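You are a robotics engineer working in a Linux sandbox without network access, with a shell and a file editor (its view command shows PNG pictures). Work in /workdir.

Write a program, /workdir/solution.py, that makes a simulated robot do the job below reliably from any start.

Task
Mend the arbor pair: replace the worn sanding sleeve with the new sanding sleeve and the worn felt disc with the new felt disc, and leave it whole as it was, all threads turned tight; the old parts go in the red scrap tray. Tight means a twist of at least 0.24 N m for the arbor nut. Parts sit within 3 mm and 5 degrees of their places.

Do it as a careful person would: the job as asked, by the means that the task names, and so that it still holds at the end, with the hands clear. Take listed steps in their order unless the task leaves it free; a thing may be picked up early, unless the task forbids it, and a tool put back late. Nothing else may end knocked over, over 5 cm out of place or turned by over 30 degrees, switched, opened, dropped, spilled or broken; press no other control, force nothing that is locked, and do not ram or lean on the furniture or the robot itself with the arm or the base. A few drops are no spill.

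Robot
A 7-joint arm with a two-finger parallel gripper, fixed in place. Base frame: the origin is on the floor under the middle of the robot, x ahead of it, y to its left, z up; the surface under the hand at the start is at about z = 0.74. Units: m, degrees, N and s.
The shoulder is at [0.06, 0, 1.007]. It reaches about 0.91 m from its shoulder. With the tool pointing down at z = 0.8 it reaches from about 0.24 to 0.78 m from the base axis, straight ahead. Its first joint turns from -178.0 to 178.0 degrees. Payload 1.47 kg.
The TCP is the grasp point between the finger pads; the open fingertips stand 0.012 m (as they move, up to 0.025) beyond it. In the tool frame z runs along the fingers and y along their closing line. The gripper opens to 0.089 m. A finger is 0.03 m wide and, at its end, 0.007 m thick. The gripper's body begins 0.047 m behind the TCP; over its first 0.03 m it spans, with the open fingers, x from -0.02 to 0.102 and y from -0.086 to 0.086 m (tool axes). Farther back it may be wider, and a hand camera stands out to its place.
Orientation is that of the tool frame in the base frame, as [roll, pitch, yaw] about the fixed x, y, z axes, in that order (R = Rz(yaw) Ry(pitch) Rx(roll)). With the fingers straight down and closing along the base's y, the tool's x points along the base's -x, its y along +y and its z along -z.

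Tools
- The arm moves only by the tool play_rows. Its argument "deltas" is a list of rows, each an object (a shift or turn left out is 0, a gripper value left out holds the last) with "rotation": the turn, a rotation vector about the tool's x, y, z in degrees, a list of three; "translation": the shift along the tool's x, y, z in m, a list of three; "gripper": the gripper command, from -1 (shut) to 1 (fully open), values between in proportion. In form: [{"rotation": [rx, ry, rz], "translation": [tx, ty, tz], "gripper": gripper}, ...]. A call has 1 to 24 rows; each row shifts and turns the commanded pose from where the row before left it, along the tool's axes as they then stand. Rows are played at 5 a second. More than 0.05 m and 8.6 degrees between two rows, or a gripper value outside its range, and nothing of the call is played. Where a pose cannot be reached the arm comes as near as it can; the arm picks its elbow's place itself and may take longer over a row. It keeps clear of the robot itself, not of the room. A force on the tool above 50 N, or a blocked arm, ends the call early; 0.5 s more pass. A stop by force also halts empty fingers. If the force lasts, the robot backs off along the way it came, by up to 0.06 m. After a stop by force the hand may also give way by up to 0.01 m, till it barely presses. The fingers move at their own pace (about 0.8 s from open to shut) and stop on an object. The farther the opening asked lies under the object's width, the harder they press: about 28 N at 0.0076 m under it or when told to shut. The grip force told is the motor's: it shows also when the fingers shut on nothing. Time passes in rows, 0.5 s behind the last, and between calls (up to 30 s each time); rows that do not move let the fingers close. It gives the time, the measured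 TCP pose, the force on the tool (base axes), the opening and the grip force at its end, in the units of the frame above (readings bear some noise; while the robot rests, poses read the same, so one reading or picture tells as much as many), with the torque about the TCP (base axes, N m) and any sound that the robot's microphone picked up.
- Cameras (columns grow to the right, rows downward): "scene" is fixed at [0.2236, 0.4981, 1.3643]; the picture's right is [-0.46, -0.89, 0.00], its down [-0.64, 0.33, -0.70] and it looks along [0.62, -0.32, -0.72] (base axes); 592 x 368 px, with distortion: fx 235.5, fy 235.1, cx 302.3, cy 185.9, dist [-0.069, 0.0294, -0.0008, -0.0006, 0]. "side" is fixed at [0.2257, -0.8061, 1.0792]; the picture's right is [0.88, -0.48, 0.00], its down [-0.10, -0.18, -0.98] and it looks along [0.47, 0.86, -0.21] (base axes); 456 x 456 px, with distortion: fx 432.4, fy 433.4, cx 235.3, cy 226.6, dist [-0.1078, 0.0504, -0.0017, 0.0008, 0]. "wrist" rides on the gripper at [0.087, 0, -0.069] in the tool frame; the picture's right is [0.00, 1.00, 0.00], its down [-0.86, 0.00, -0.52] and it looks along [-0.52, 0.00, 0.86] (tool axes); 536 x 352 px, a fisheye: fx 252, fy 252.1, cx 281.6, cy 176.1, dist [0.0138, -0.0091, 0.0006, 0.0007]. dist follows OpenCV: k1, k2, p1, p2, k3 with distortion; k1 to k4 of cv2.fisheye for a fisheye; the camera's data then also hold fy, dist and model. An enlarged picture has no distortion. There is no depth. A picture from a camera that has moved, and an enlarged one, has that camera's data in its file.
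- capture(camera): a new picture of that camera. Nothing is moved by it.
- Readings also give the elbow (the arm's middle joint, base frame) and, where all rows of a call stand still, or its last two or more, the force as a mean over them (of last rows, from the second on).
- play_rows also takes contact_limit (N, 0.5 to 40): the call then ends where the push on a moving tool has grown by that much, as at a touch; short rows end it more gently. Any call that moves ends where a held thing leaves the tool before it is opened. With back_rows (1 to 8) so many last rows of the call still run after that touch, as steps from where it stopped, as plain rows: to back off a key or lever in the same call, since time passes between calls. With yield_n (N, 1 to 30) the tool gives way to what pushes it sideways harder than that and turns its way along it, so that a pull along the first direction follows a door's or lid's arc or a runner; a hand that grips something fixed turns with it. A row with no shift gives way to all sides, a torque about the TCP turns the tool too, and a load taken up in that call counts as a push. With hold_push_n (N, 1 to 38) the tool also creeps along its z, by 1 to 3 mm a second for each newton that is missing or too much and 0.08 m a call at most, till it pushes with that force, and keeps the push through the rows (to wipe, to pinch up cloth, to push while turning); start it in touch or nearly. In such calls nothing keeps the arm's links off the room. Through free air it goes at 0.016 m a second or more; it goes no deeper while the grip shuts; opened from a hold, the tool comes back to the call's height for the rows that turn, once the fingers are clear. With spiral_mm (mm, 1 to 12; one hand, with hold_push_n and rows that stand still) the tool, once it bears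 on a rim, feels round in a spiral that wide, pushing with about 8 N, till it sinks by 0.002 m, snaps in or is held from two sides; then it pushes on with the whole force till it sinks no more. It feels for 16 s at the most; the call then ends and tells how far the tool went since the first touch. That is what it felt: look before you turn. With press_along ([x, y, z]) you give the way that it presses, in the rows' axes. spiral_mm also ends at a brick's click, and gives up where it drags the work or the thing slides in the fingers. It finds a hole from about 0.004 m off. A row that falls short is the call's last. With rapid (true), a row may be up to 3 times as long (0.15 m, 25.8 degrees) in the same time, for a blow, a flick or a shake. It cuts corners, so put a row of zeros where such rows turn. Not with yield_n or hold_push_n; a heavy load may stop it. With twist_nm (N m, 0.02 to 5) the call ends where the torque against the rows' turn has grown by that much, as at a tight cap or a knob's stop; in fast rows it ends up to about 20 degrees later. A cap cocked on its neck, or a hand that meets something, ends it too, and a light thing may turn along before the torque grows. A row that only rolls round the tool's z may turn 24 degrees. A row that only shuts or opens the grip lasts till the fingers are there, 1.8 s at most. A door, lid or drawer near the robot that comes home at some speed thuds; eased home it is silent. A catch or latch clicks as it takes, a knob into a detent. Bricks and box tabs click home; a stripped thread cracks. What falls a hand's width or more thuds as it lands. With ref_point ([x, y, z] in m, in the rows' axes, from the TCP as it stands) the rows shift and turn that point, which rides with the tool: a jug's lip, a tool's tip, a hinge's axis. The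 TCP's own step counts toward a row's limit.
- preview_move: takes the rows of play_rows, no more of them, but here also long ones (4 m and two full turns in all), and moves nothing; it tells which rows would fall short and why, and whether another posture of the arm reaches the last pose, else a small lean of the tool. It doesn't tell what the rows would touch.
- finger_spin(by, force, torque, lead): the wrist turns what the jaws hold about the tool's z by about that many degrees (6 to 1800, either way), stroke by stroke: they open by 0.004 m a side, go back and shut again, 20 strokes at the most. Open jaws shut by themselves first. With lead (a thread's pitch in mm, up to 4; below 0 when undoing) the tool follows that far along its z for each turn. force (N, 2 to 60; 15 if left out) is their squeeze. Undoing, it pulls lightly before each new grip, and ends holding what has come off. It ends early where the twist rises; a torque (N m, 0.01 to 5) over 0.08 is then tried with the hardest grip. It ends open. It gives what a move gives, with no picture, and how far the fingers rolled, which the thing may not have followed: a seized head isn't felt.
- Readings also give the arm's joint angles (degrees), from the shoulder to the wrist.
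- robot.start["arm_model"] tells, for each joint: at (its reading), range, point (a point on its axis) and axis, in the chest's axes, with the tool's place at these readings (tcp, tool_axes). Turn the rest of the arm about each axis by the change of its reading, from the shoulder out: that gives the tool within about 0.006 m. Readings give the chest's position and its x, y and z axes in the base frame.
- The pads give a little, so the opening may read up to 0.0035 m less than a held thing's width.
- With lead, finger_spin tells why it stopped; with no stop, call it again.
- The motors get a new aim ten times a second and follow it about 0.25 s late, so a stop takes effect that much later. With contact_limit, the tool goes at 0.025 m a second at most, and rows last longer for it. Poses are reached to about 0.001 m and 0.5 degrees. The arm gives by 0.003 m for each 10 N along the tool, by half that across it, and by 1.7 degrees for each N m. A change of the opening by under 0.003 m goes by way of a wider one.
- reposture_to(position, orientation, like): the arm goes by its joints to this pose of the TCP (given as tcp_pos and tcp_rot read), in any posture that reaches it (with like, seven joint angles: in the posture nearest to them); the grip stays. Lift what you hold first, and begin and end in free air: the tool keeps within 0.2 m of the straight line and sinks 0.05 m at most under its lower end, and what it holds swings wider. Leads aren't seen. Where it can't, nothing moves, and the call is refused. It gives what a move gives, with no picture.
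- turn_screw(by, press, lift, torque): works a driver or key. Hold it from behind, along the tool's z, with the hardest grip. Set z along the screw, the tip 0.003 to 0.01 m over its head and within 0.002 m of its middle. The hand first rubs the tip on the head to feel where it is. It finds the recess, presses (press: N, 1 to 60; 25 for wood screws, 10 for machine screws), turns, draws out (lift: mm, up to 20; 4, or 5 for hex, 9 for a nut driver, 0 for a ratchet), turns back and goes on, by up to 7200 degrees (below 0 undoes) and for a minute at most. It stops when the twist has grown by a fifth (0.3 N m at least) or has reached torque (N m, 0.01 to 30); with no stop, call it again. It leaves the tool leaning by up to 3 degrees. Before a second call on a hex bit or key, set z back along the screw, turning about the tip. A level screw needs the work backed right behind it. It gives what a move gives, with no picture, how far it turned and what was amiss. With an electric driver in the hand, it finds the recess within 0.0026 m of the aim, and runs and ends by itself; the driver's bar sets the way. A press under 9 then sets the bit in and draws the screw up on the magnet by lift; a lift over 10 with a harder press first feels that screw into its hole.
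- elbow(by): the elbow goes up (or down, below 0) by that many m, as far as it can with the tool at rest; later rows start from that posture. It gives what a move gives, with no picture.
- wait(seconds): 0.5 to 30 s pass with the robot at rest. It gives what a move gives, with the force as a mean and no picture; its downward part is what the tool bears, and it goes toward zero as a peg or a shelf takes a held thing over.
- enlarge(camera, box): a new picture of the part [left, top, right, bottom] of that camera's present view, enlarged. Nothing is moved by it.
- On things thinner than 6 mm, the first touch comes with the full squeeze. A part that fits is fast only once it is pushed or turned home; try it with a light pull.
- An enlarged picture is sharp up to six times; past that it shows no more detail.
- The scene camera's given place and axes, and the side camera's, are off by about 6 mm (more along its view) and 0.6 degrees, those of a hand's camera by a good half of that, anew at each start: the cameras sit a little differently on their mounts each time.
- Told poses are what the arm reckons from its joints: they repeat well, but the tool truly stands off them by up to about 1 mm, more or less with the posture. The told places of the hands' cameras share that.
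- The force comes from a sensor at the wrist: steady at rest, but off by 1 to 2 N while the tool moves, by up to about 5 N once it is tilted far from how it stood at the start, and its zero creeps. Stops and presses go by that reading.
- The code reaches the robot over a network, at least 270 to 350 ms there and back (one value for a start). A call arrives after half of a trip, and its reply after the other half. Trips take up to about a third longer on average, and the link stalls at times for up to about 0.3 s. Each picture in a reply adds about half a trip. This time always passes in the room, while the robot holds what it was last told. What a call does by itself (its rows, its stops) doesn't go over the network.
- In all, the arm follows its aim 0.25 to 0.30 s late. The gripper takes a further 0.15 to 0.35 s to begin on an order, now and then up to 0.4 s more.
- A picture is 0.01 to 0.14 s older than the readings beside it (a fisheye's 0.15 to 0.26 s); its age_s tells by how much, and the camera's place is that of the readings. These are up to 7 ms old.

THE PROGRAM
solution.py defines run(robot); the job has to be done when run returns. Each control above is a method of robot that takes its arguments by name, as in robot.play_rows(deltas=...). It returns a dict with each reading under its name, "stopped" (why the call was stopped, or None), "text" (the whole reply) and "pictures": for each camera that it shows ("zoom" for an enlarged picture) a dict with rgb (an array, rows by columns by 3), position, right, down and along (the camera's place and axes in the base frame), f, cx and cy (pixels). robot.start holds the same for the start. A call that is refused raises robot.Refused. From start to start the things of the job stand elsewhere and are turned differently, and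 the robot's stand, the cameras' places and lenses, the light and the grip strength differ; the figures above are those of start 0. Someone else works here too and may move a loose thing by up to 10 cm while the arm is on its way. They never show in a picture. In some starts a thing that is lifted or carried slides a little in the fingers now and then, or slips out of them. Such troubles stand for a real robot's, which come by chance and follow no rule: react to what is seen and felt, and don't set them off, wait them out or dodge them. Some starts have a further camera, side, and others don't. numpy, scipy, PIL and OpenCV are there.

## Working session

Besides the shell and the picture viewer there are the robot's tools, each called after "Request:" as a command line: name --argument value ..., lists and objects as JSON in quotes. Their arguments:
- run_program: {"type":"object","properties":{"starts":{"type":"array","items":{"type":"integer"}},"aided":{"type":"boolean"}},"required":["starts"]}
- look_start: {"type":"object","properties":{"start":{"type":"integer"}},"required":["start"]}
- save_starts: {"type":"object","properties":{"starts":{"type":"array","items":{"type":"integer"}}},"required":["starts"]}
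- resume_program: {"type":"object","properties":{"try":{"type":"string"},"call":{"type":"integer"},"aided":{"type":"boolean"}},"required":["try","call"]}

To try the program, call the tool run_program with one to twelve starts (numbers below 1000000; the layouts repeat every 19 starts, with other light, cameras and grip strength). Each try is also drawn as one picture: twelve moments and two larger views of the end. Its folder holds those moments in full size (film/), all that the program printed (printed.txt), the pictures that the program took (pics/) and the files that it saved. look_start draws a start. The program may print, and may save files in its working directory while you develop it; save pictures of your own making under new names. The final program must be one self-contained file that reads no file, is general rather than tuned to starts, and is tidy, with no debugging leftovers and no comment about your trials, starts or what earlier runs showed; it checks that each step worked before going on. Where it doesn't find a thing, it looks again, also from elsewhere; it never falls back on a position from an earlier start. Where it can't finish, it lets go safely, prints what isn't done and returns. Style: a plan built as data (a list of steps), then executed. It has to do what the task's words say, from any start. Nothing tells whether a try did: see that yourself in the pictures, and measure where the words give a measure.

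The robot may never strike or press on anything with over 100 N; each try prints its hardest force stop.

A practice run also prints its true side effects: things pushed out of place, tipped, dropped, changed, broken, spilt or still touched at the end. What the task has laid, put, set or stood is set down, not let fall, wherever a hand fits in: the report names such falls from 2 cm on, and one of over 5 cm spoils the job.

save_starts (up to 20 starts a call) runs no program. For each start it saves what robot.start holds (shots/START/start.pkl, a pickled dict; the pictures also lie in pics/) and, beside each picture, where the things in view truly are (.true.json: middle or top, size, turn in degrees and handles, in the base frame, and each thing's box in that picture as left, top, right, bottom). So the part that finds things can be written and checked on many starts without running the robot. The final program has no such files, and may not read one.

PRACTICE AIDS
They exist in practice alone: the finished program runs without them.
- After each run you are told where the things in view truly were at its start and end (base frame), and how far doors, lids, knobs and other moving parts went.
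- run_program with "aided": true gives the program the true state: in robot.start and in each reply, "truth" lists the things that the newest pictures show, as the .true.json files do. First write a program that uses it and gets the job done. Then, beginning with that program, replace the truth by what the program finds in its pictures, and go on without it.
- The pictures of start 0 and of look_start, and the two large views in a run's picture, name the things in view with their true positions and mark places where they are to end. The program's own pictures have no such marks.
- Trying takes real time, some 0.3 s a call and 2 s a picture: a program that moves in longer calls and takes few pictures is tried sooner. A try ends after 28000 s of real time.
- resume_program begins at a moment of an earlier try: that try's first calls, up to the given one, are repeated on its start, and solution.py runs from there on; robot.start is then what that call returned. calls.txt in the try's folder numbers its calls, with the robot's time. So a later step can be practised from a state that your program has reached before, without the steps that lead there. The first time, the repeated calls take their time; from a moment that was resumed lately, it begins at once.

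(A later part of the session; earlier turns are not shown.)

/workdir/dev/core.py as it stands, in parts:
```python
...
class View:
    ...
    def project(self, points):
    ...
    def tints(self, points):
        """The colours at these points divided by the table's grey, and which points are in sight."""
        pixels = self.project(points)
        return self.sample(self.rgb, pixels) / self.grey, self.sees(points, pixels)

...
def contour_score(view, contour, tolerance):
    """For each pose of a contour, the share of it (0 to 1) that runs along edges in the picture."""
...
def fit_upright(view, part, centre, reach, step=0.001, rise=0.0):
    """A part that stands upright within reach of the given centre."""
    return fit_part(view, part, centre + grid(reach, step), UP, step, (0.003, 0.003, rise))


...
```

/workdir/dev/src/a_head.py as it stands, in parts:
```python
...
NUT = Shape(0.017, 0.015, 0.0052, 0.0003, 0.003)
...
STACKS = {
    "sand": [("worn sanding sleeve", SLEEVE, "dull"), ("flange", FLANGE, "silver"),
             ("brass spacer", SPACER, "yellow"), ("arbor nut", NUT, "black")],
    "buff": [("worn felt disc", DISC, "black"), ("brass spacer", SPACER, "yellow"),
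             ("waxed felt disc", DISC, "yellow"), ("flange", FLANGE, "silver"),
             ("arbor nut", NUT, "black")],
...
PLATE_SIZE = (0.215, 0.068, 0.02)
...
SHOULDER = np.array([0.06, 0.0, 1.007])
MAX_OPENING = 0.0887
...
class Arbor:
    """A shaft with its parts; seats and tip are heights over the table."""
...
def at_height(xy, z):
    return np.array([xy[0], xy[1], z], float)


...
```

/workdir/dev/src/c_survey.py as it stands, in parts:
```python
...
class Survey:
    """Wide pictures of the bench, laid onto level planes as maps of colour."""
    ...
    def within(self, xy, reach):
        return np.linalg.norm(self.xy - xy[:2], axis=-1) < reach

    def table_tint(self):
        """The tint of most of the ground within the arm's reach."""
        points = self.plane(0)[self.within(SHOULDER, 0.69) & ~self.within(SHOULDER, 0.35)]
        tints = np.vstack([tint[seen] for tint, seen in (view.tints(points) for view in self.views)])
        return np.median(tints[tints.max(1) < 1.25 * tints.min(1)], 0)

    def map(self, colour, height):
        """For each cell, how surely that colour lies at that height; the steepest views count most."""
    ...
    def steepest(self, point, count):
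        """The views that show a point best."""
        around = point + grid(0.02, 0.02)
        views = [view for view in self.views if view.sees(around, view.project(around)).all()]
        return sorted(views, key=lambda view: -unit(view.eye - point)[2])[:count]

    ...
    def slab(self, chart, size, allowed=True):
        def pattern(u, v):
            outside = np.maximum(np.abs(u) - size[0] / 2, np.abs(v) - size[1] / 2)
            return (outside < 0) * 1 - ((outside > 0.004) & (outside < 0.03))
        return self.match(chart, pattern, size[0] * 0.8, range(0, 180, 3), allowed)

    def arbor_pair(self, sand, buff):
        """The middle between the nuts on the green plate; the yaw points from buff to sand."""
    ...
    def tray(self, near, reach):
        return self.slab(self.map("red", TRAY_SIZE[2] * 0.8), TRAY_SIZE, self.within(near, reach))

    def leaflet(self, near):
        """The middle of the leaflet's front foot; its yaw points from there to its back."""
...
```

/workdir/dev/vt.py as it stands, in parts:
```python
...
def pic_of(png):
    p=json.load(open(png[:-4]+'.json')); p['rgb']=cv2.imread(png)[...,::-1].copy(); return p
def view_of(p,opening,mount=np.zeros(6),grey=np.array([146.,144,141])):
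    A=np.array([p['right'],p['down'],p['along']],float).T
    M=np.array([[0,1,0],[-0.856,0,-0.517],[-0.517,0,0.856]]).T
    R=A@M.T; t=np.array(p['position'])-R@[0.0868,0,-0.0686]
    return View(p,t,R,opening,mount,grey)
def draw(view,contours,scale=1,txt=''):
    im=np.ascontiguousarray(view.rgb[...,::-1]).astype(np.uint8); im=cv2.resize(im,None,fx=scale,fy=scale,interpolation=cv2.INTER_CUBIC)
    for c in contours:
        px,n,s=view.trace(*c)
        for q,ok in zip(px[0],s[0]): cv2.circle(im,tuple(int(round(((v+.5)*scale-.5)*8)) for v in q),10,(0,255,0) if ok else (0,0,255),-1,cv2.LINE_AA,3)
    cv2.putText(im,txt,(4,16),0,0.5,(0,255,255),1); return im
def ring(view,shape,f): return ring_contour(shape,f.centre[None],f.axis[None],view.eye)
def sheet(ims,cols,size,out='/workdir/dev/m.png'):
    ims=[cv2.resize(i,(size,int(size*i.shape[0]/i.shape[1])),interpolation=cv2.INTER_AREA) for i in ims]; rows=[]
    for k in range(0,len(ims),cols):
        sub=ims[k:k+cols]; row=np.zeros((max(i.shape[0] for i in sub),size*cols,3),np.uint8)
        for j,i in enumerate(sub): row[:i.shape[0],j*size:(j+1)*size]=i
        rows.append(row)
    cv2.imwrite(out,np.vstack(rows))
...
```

```bash
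cd /workdir; echo ---1; grep -E "STOCK|INHAND|TRAY|TWIST|END" runs/011_start1/ev.txt | cut -c1-230; echo ---3; grep -E "STOCK|INHAND|TRAY|TWIST|END" runs/011_start3/ev.txt | cut -c1-230;  sed -n '/> tighten/,$p' runs/011_start3/ev.txt | grep -E "twist_nm|TWIST" | cut -c1-200 | head -8
```

```text
---1
  13   21.7  STOCK table 0.74 grey [132.1 135.3 141.9] mount [0. 0. 0.] [0. 0. 0.] plate Spot(xy=array([ 0.6, -0.1]), yaw=89.04274612001934, score=0.8356487174487461) tray Spot(xy=array([ 0.5, -0.3]), yaw=111.0, score=0.9707056283
  13   21.7  STOCK [562.8 -20.1] new sanding sleeve [411. 258. 759.] [0. 0. 1.]
  13   21.7  STOCK [ 560.5 -160.1] new felt disc [632.   88.9 748. ] [0. 0. 1.]
  30   64.6  STOCK table 0.7408 grey [132.1 135.3 141.9] mount [ 0.3  0.8 -4.7] [-1.  2. -0.] plate Spot(xy=array([ 0.6, -0.1]), yaw=89.99406050126898, score=0.8356487174487461) tray Spot(xy=array([ 0.5, -0.3]), yaw=111.0, score=0
  30   64.6  STOCK [560.2 -19.8] new sanding sleeve [408.4 258.2 759.8] [0. 0. 1.]
  30   64.6  STOCK [ 560.2 -159.7] new felt disc [632.1  86.3 748.8] [0. 0. 1.]
 151  320.3  TRAY [ 468.4 -330.2] 113.1 0.74 [0.468, -0.33, 0.744] -67.0
 152  320.3  INHAND worn sanding sleeve True [0.66, 0.68] was [ 0. -0. 24.] fits [-0.7 -0.  24.2] [-2.8 -0.1 28.2] tilts [-0.5, 1.1] true [-0.1 -0.1 24.8] 0
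 173  365.7   INHAND new sanding sleeve True [0.75, 0.82] was [-0.1  0.  24.8] fits [ 0.1 -0.3 25. ] [-1.3 -0.4 26.5] tilts [0.3, -0.2] true [-0.4 -0.4 25.6] 0
 197  411.6   INHAND flange True [0.67, 0.73] was [ 0.5  0.  20.7] fits [-0.3  0.3 20.7] [-1.8  0.  22.8] tilts [0.7, -1.9] true [-0.7  0.4 21.2] 0
 217  468.2   INHAND brass spacer True [0.76, 0.77] was [-0.3 -0.  20.3] fits [-1.4 -0.  20.3] [-1.5  0.  20.5] tilts [1.9, 2.4] true [-1.1 -0.3 21. ] 1
 237  505.8   INHAND arbor nut True [0.72, 0.73] was [ 0.  -0.  20.4] fits [ 1.1 -0.1 20.4] [ 0.4 -0.1 21.2] tilts [-0.1, -0.5] true [ 1.4 -0.  21.5] 1
 303  655.8  TWIST (0.408, 96) True
 309  667.9  TWIST (0.3, 24) True
 444  955.6  TRAY [ 468.6 -330.1] 113.2 0.73 [0.468, -0.33, 0.744] -67.0
 445  955.6  INHAND worn felt disc True [0.77, 0.79] was [-0.5  0.  19.7] fits [-0.3 -0.  19.9] [-2.   0.  21.6] tilts [0.3, -1.1] true [-1.5  0.4 21.8] 0
 467 1001.0   INHAND new felt disc False [0.21, 0.26] was [-0.2 -0.  20. ] fits [ 0.2 -0.  20.1] [-3.9 -0.2 14.3] tilts [-0.5, 7.9] true [-0.1  0.3 20.7] 0
 485 1038.7   INHAND new felt disc False [0.21, 0.24] was [-0.3 -0.  20.2] fits [-0.7 -0.3 20.2] [-5.8 -0.1 18.1] tilts [-1.2, 12.2] true [-0.3 -0.7 20.1] 0
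 507 1082.9   INHAND new felt disc False [0.22, 0.12] was [-0.9  0.  20. ] fits [-1.2  0.1 20. ] [-7.1  0.1 22.6] tilts [-0.8, 19.6] true [-1.1 -0.  20.5] 0
 549 1175.1   INHAND new felt disc False [0.17, 0.2] was [ 2.1 -0.  15. ] fits [ 2.9 -0.  15.1] [-0.6 -0.4 21.1] tilts [-0.0, -28.7] true [ 1.8 -0.6 18.3] 3
 571 1218.8   INHAND new felt disc False [0.12, 0.14] was [-0.1 -0.  19.2] fits [-7.   0.4 19.2] [-15.7  -0.3  22.7] tilts [0.6, 34.2] true [-1.2 -0.  25.5] 1
 590 1258.2   INHAND new felt disc False [0.21, 0.17] was [ 0.1 -0.  19.2] fits [-5.8  0.  19.2] [ 4.2 -0.2 15.6] tilts [0.6, -27.5] true [-0.2 -0.6 23.8] 2
 603 1286.9 END cpu 22
---3
  13   17.6  STOCK table 0.74 grey [145.3 144.6 144. ] mount [0. 0. 0.] [0. 0. 0.] plate Spot(xy=array([ 0.5, -0.5]), yaw=43.01389183258623, score=0.7957044871994976) tray Spot(xy=array([ 0.3, -0.7]), yaw=63.0, score=0.95586532354
  13   17.6  STOCK [ 520.1 -411.6] new sanding sleeve [ 467.5 -252.7  759. ] [0. 0. 1.]
  13   17.6  STOCK [ 417.7 -507.1] new felt disc [ 646.  -440.8  748. ] [0. 0. 1.]
  31   61.0  STOCK table 0.7408 grey [145.3 144.6 144. ] mount [-2.  -5.3  1.5] [-0. -1.  1.] plate Spot(xy=array([ 0.5, -0.5]), yaw=44.94240452068974, score=0.7957044871994976) tray Spot(xy=array([ 0.3, -0.7]), yaw=60.0, score=0.
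  31   61.0  STOCK [ 523.2 -410.2] new sanding sleeve [ 472.2 -256.2  759.8] [0. 0. 1.]
  31   61.0  STOCK [ 424.1 -509.2] new felt disc [ 650.8 -440.7  748.8] [0. 0. 1.]
 137  287.7  TRAY [ 340.9 -666.4] 61.5 0.64 [0.339, -0.669, 0.744] -118.0
 138  287.7  INHAND worn sanding sleeve True [0.58, 0.69] was [-0.   0.  24.4] fits [-1.1  0.2 24.6] [-2.4  0.2 26.8] tilts [0.1, 0.8] true [-0.6  0.3 24.9] 0
 163  336.8   INHAND new sanding sleeve True [0.75, 0.8] was [-0.1 -0.  24.5] fits [-0.6  0.1 24.8] [-1.6  0.2 26. ] tilts [0.3, 0.3] true [-0.5  0.1 25.5] 1
 187  385.5   INHAND flange True [0.71, 0.7] was [-0.2 -0.  20.8] fits [-0.6 -0.  20.8] [-1.9  0.5 22. ] tilts [0.6, 0.1] true [-0.1  0.3 21.5] 1
 209  426.1   INHAND brass spacer True [0.79, 0.79] was [ 0.3  0.  20.6] fits [-0.8  0.  20.6] [-0.8 -0.  20.6] tilts [1.3, 1.8] true [-0.8 -0.3 21.1] 0
 230  464.6   INHAND arbor nut True [0.73, 0.76] was [ 0.4  0.  20. ] fits [ 0.3  0.4 20. ] [-0.2  0.4 20.5] tilts [0.0, -0.3] true [ 0.3  0.3 21.2] 0
 291  603.6  TWIST (0.408, 96) False
 297  618.7  TWIST (0.3, 24) False
 304  631.0  TWIST (0.408, 96) True
 311  646.7  TWIST (0.3, 24) False
 318  658.8  TWIST (0.408, 96) True
 325  675.1  TWIST (0.3, 24) False
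 332  688.0  TWIST (0.408, 96) True
 337  700.1  TWIST (0.3, 24) False
 340  709.0 END cpu 12
 290  601.9   . play 24 {'twist_nm': 0.488}  [ 522.8 -411.1  855. ] [180.0, -0.1, -116.9] F [0.3, -0.4, 0.4] Tz 0.31 w 0.034 27.8 q7 76.7  
 291  603.6  TWIST (0.408, 96) False
 296  617.3   . play 24 {'twist_nm': 0.37}  [ 523.8 -410.6  855. ] [-179.9, -0.1, -44.7] F [0.4, -2.6, 0.2] Tz 0.36 w 0.0329 27.8 q7 10.2  
 297  618.7  TWIST (0.3, 24) False
 303  629.6   . play 24 {'twist_nm': 0.408}  [ 523.8 -410.9  854.1] [-180.0, 0.0, -46.0] F [0.4, -0.4, 0.3] Tz 0.0 w 0.0329 26.6 q7 11.8 STOP stopped in row 8: the torque grew by the amount asked; the
 304  631.0  TWIST (0.408, 96) True
 310  645.2   . play 24 {'twist_nm': 0.44999999999999996}  [ 523.5 -410.2  854.3] [180.0, -0.1, -45.0] F [-0.3, -0.2, 0.5] Tz 0.35 w 0.0329 28.1 q7 10.3  
 311  646.7  TWIST (0.3, 24) False
```

```bash
cd /workdir; grep -E "INSPECT" runs/011_start1/ev.txt | cut -c11-170; cat > dev/t6.py <<'E'
exec(open('/workdir/dev/vt.py').read())
fs=sorted(glob.glob(sys.argv[1]+'/pics/*wrist.png'))[1:6]
views=[view_of(pic_of(f),MAX_OPENING,grey=np.ones(3)) for f in fs]
S=Survey(views,0.74); g=S.table_tint()
for v in views: v.grey=g
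A={k:Arbor(k) for k in STACKS}
print(g,S.slab(S.map("green", PLATE_SIZE[2]), PLATE_SIZE, S.within(SHOULDER, 0.85)))
pl=S.arbor_pair(A['sand'],A['buff']); print(pl,S.tray(pl.xy,.55),S.leaflet(pl.xy))
sheet([cv2.imread(f) for f in fs[2:]],3,536)
E
python3 dev/t6.py runs/011_start5
```

```text
1   INSPECT arbor nut True [0.77] [560.2 -19.9 834.3] slant 0.0 err [0.2 0.1 1.3] tilt 0
8  INSPECT arbor nut True [0.79] [436.7 -42.  748.3] slant 0.0 err [-0.3 -0.   1.3] tilt 0
6   INSPECT brass spacer True [0.67] [560.1 -20.7 820.9] slant 0.0 err [ 0.1 -0.7  0.9] tilt 0
9  INSPECT brass spacer True [0.84] [516.5 114.1 746.8] slant 0.0 err [ 0.5 -0.9  0.8] tilt 0
4   INSPECT flange True [0.7] [560.1 -20.1 810.8] slant 0.0 err [ 0.1 -0.1  0.8] tilt 0
9  INSPECT flange True [0.77] [433.4  50.5 744.8] slant 0.0 err [ 0.4 -0.5  0.8] tilt 0
8   INSPECT worn sanding sleeve True [0.7] [560.2 -20.1 787.7] slant 0.0 err [ 0.2 -0.1  0.7] tilt 0
2  INSPECT worn sanding sleeve True [0.85] [ 487.1 -373.4  763.8] slant 0.0 err [ 0.1 -0.4  0.8] tilt 0
7   INSPECT new sanding sleeve True [0.89] [407.7 262.3 759.8] slant 0.0 err [-0.3 -0.7  0.8] tilt 0
9   INSPECT new sanding sleeve True [0.88] [407.9 262.2 759.8] slant 0.0 err [-0.1 -0.8  0.8] tilt 0
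6  INSPECT new sanding sleeve True [0.83] [560.1 -19.7 787. ] slant 0.0 err [ 0.1  0.3 -0. ] tilt 0
5   INSPECT flange True [0.76] [433.4  50.3 744.8] slant 0.0 err [ 0.4 -0.7  0.8] tilt 0
5  INSPECT flange True [0.76] [559.7 -19.9 810.4] slant 0.0 err [0.7 0.1 0.4] tilt 0
1   INSPECT brass spacer True [0.84] [516.6 114.2 746.8] slant 0.0 err [ 0.6 -0.8  0.8] tilt 0
4  INSPECT brass spacer True [0.69] [560.4 -20.5 820.9] slant 0.0 err [-0.6 -0.5  0.9] tilt 0
8   INSPECT arbor nut True [0.79] [437.1 -42.  748.3] slant 0.0 err [0.1 0.  1.3] tilt 0
5  INSPECT arbor nut True [0.77] [559.9 -19.9 834.3] slant 0.0 err [-0.1  0.1  1.3] tilt 0
3   INSPECT arbor nut True [0.76] [ 560.3 -159.7  828.3] slant 0.0 err [0.3 0.3 1.3] tilt 0
5  INSPECT arbor nut True [0.78] [ 432.9 -154.2  748.3] slant 0.0 err [-0.1 -0.2  1.3] tilt 0
1   INSPECT flange True [0.73] [ 560.  -160.1  816.6] slant 0.0 err [ 0.  -0.1  0.6] tilt 0
6  INSPECT flange True [0.81] [428.6 -54.  744.8] slant 0.0 err [-0.4  0.   0.8] tilt 0
5   INSPECT waxed felt disc True [0.71] [ 560.1 -160.2  805.4] slant 0.0 err [ 0.1 -0.2  1.4] tilt 0
6  INSPECT waxed felt disc True [0.85] [ 352.1 -210.2  748.8] slant 0.0 err [ 0.1 -0.2  0.8] tilt 0
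6   INSPECT brass spacer True [0.71] [ 560.1 -160.7  791.4] slant 0.0 err [ 0.1 -0.7  1.4] tilt 0
3  INSPECT brass spacer True [0.85] [423.9  54.9 746.8] slant 0.0 err [-0.1 -0.1  0.8] tilt 0
3   INSPECT worn felt disc True [0.7] [ 560.1 -160.   777.5] slant 0.0 err [ 0.1 -0.   1.5] tilt 0
4  INSPECT worn felt disc True [0.87] [ 458.2 -304.5  752.8] slant 0.0 err [ 0.2 -0.5  0.8] tilt 0
9   INSPECT new felt disc True [0.76] [630.1  84.7 748.8] slant 0.0 err [ 0.1 -0.3  0.8] tilt 0
9   INSPECT new felt disc True [0.82] [517.  113.4 748.8] slant 0.0 err [ 0.  -0.6  0.8] tilt 0
9   INSPECT new felt disc True [0.83] [516.1 113.6 748.8] slant 0.0 err [ 0.1 -0.4  0.8] tilt 0
7   INSPECT new felt disc True [0.73] [516.2 113.4 748.8] slant 0.0 err [ 0.2 -0.6  0.8] tilt 0
2   INSPECT new felt disc False [0.41, 0.44] [435.7 -61.4 753.5] slant 17.6 err [-104.3 -117.4    0.5] tilt 9
1   INSPECT new felt disc False [0.39, 0.42] [435.1 -61.5 752.9] slant 17.5 err [-104.9 -117.5   -0.1] tilt 9
8   INSPECT new felt disc True [0.47, 0.89] [540.3  56.7 754.2] slant 9.9 err [0.3 0.7 1.2] tilt 9
8   INSPECT new felt disc True [0.5, 0.89] [540.1  56.9 754.1] slant 10.1 err [0.1 0.9 1.1] tilt 9
9   INSPECT new felt disc True [0.73] [516.4 113.6 748.8] slant 0.0 err [ 0.4 -0.4  0.8] tilt 0
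5   INSPECT new felt disc True [0.74] [516.4 114.  748.8] slant 0.0 err [0.4 0.  0.8] tilt 0
[151.11 148.16 140.09] Spot(xy=array([0.56, 0.01]), yaw=90.0, score=0.4480328857898712)
Spot(xy=array([0.56, 0.01]), yaw=89.8740782514984, score=0.24808345254570158) Spot(xy=array([ 0.46, -0.25]), yaw=99.0, score=0.9865660667419434) Spot(xy=array([0.66, 0.03]), yaw=-0.6902676750679584, score=0.802973747253418)
```

```bash
cd /workdir; ls runs/011_start1/pics | tail -32 | grep png | tr '\n' ' '; python3 - <<'E'
import cv2,glob,numpy as np
exec(open('/workdir/dev/vt.py').read())
fs=sorted(glob.glob('runs/011_start1/pics/*.png'))
sel=[f for f in fs if 460<=int(f.split('/')[-1][:3])<=575]
ims=[]
for f in sel[:16]:
    i=cv2.imread(f); cv2.putText(i,f.split('/')[-1],(4,24),0,.9,(0,255,255),2); ims.append(i)
i=cv2.imread(sorted(glob.glob('runs/011_start5/pics/*wrist.png'))[2]); ims.append(i)
sheet(ims,6,270)
E
sed -n '/> tighten/,$p' runs/011_start3/ev.txt | cut -c1-175 | head -24;  sed -n '/> tighten/,$p' runs/011_start1/ev.txt | cut -c1-175 | grep -B1 twist_nm | head -6
```

```text
531_zoom.png 541_zoom.png 551_zoom.png 563_zoom.png 574_zoom.png 586_wrist.png 589_zoom.png 591_zoom.png 594_wrist.png 597_zoom.png 600_zoom.png 607_zoom.png 619_zoom.png 630_zoom.png 639_zoom.png 649_zoom.png  282  578.2 > tighten  arbor nut
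 282  578.2  > reach_round arbor nut 
 283  583.4   . play 19   [ 522.8 -410.5  875.9] [179.7, 0.0, -21.7] F [-0.2, -0.3, 0.3] Tz -0.01 w 0.0503 0.2 q7 -11.3  
 284  585.1   . play 4   [ 524.1 -410.   876.3] [-179.9, 0.2, -21.7] F [-0.1, -0.2, 0.4] Tz -0.02 w 0.0503 0.0 q7 -11.4  
 285  586.8   . play 4   [ 522.7 -410.2  875.3] [-179.9, 0.2, -21.2] F [-0.1, -0.2, 0.3] Tz -0.02 w 0.0503 0.1 q7 -12.0  
 286  588.5   . play 4   [ 523.8 -410.   875.8] [179.9, -0.5, -21.7] F [-0.1, -0.2, 0.2] Tz -0.01 w 0.0503 0.0 q7 -11.4  
 287  591.2   . play 9 {'contact_limit': 6}  [ 523.1 -410.2  854.4] [179.9, 0.1, -21.3] F [0.1, 0.1, -0.1] Tz -0.02 w 0.0503 0.1 q7 -11.4  
 287  591.2  > twist_nut   
 288  592.2   . play 1   [ 523.1 -410.4  854.9] [179.9, 0.1, -21.3] F [-0.3, -0.2, 0.4] Tz -0.02 w 0.0503 0.1 q7 -11.4  
 289  594.3   . play 1  g-1.00 [ 523.2 -410.1  854.9] [179.9, 0.0, -21.6] F [2.4, -0.2, 0.5] Tz -0.08 w 0.034 27.9 q7 -11.2  
 290  601.9   . play 24 {'twist_nm': 0.488}  [ 522.8 -411.1  855. ] [180.0, -0.1, -116.9] F [0.3, -0.4, 0.4] Tz 0.31 w 0.034 27.8 q7 76.7  
 291  603.6   . play 1  g0.08 [ 522.8 -411.1  855. ] [-180.0, -0.2, -117.5] F [-0.1, -0.1, 0.3] Tz -0.01 w 0.0481 0.0 q7 77.3  
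 291  603.6  TWIST (0.408, 96) False
 291  603.6  > twist_nut   
 292  605.5   . play 5   [ 522.3 -410.1  854.8] [180.0, 0.4, -21.6] F [0.0, 0.0, 0.4] Tz -0.02 w 0.0481 0.0 q7 -11.5  
 293  607.1   . play 4   [ 523.5 -411.1  855. ] [179.8, -0.3, -21.9] F [-0.3, -0.2, 0.2] Tz -0.01 w 0.0481 0.1 q7 -11.3  
 294  608.7   . play 4   [ 523.6 -410.3  855. ] [-179.7, -0.1, -21.4] F [-0.3, -0.3, 0.2] Tz -0.02 w 0.0481 0.2 q7 -11.9  
 295  610.9   . play 1  g-1.00 [ 523.6 -410.3  855.1] [-179.8, -0.1, -21.3] F [-0.3, -0.3, 0.5] Tz -0.07 w 0.0337 28.2 q7 -12.0  
 296  617.3   . play 24 {'twist_nm': 0.37}  [ 523.8 -410.6  855. ] [-179.9, -0.1, -44.7] F [0.4, -2.6, 0.2] Tz 0.36 w 0.0329 27.8 q7 10.2  
 297  618.7   . play 1  g0.08 [ 523.8 -410.5  855. ] [-179.9, -0.1, -45.3] F [-0.3, -0.2, 0.5] Tz -0.02 w 0.0485 0.0 q7 10.8  
 297  618.7  TWIST (0.3, 24) False
 297  618.7  > twist_nut   
 298  619.8   . play 1   [ 524.1 -410.3  854.2] [-180.0, -0.2, -21.3] F [-0.3, 0.0, 0.4] Tz -0.02 w 0.0485 0.0 q7 -11.5  
 299  621.4   . play 4   [ 522.1 -410.6  854.4] [-179.9, -0.1, -21.6] F [-0.3, 0.0, 0.3] Tz -0.01 w 0.0485 0.1 q7 -11.4  
 301  649.9   . play 1  g-1.00 [560.1 -19.6 854.6] [179.9, -0.1, 17.8] F [-0.2, 0.7, 0.5] Tz -0.03 w 0.0332 27.8 q7 -19.2  
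 302  654.4   . play 24 {'twist_nm': 0.43799999999999994}  [560.2 -19.8 854.5] [179.9, -0.1, -9.4] F [0.6, -0.8, 0.7] Tz -0.06 w 0.0332 28.0 q7 7.2 STOP stopped in row 8: the 
--
 307  662.5   . play 1  g-1.00 [560.4 -19.9 854.6] [179.9, -0.1, 17.5] F [-0.4, -0.1, 3.0] Tz 0.0 w 0.0337 27.7 q7 -18.9  
 308  666.5   . play 24 {'twist_nm': 0.3}  [560.3 -20.  854.6] [179.9, -0.1, 9.7] F [0.6, -0.3, 1.0] Tz -0.02 w 0.0337 28.2 q7 -11.4 STOP stopped in row 10: the torque grew by
```

View /workdir/dev/m.png

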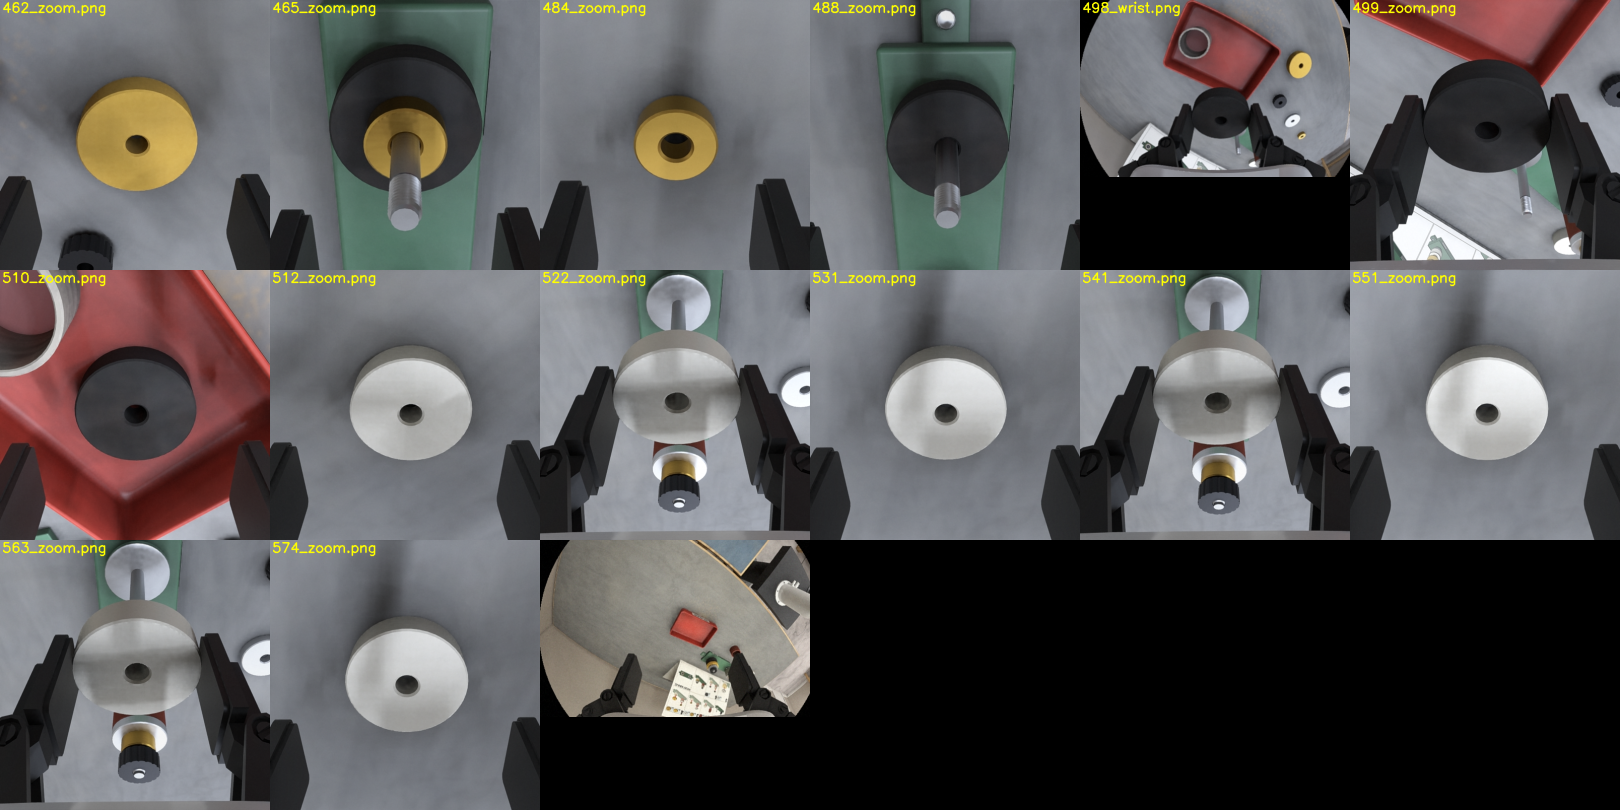

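```bash
cd /workdir; cat >> dev/t6.py <<'E'
ims=[]
for xy,z in (((.56,.08),.8335),((.56,-.06),.8275)):
    c=at_height(xy,z)
    for v in S.steepest(c,2):
        f=fit_upright(v,A['sand'].nut,c,0.06,0.002); p,t=ring(v,NUT,f)
        print((f.centre-c)*1000,f.score,contour_score(v,(p,t),.0004),v.tints(c+[.011,0,.007])[0],v.tints(c+[-.011,0,.007])[0])
        u=v.project(c).astype(int); im=draw(v,[(p,t)],4); ims.append(im[max(0,u[1]*4-160):u[1]*4+160,max(0,u[0]*4-160):u[0]*4+160])
ims+=[cv2.imread(f'runs/011_start1/pics/{n}.png') for n in ('586_wrist','589_zoom','594_wrist','597_zoom')]
sheet(ims,4,400)
E
python3 dev/t6.py runs/011_start5; grep -n -B6 -A12 "EXC.*Slipped" runs/011_start1/ev.txt | cut -c1-240 | head -24
```

```text
[151.11 148.16 140.09] Spot(xy=array([0.56, 0.01]), yaw=90.0, score=0.4480328857898712)
Spot(xy=array([0.56, 0.01]), yaw=89.8740782514984, score=0.24808345254570158) Spot(xy=array([ 0.46, -0.25]), yaw=99.0, score=0.9865660667419434) Spot(xy=array([0.66, 0.03]), yaw=-0.6902676750679584, score=0.802973747253418)
[-4.23  0.97  0.  ] 0.24674520948117123 [0.82] [1.02 1.04 1.08] [0.7  0.72 0.74]
[-4.18  1.12  0.  ] 0.8338719680638845 [0.83] [0.63 0.64 0.65] [0.58 0.6  0.64]
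[-4.35  2.14  0.  ] 0.8865926745920291 [0.89] [0.88 0.91 0.93] [0.61 0.63 0.64]
[-2.93  3.4   0.  ] 0.8033754036483217 [0.8] [0.38 0.37 0.37] [0.42 0.43 0.45]
758- 522 1114.3   . play 1  g-1.00 [515.8 113.5 767.9] [-179.9, 0.1, -76.1] F [0.2, -1.3, 0.2] Tz -0.02 w 0.0568 28.2 q7 89.3  
759- 522 1114.3   > lift
760- 523 1117.1    . play 10 {'contact_limit': 10}  [516.  113.4 798.2] [-179.8, 0.2, -76.1] F [0.3, -1.4, -0.2] Tz -0.01 w 0.0568 27.6 q7 89.4  
761- 523 1117.1  > slide_on  
762- 524 1120.1   . play 14   [562.3 -69.1 889.6] [180.0, -0.1, -85.7] F [0.3, -2.0, 0.4] Tz -0.02 w 0.0 22.8 q7 75.9 STOP stopped in row 11: the held thing left the tool; the commanded pose is now the measured one 
763- 525 1121.9   . wait 0   [562.8 -65.6 889.9] [-179.9, -0.1, -85.4] F [0.6, -1.1, 0.3] Tz -0.01 w 0.0 22.5 q7 76.0  
764: 525 1121.9   EXC slide_on Slipped('the new felt disc slipped out of the fingers')
765- 526 1124.0  . play 1  g0.67 [562.8 -65.6 889.9] [-179.9, -0.1, -85.4] F [0.5, -1.1, 0.1] Tz -0.02 w 0.0739 0.0 q7 76.0  
766- 526 1124.0  > search new felt disc 
767- 527 1125.8   . play 1  g1.00 [562.8 -65.6 889.9] [-179.9, -0.1, -85.4] F [0.5, -1.2, 0.4] Tz -0.01 w 0.0889 0.0 q7 76.0  
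768- 528 1128.1   . play 7   [ 559.2  -95.7 1001. ] [-179.9, 0.0, -97.4] F [0.4, -1.0, 0.0] Tz -0.01 w 0.0889 0.2 q7 85.3  
769- 529 1128.1   . capture {}
770- 529 1128.1   CHOOSE [435.8 -61.6 769.2] turn 125 pitch -18.0 room 8.8
771- 530 1131.3   . play 1  g0.67 [ 559.2  -95.5 1000.9] [-179.9, 0.0, -97.3] F [0.3, -1.3, 0.5] Tz -0.02 w 0.0739 0.1 q7 85.3  
772- 531 1134.2   . play 10   [435.2 -61.3 824.3] [-180.0, -18.0, -64.1] F [0.8, -0.8, 0.2] Tz -0.03 w 0.0739 0.1 q7 89.9  
773- 531 1134.2   > inspect new felt disc
774- 532 1134.2    . enlarge {'box': [193, 118, 365, 290]}
775- 532 1134.2   INSPECT new felt disc False [0.41, 0.44] [435.7 -61.4 753.5] slant 17.6 err [-104.3 -117.4    0.5] tilt 9
776- 532 1134.2   CHOOSE [435.2 -61.6 768.6] turn 117 pitch -18.0 room 8.0
```

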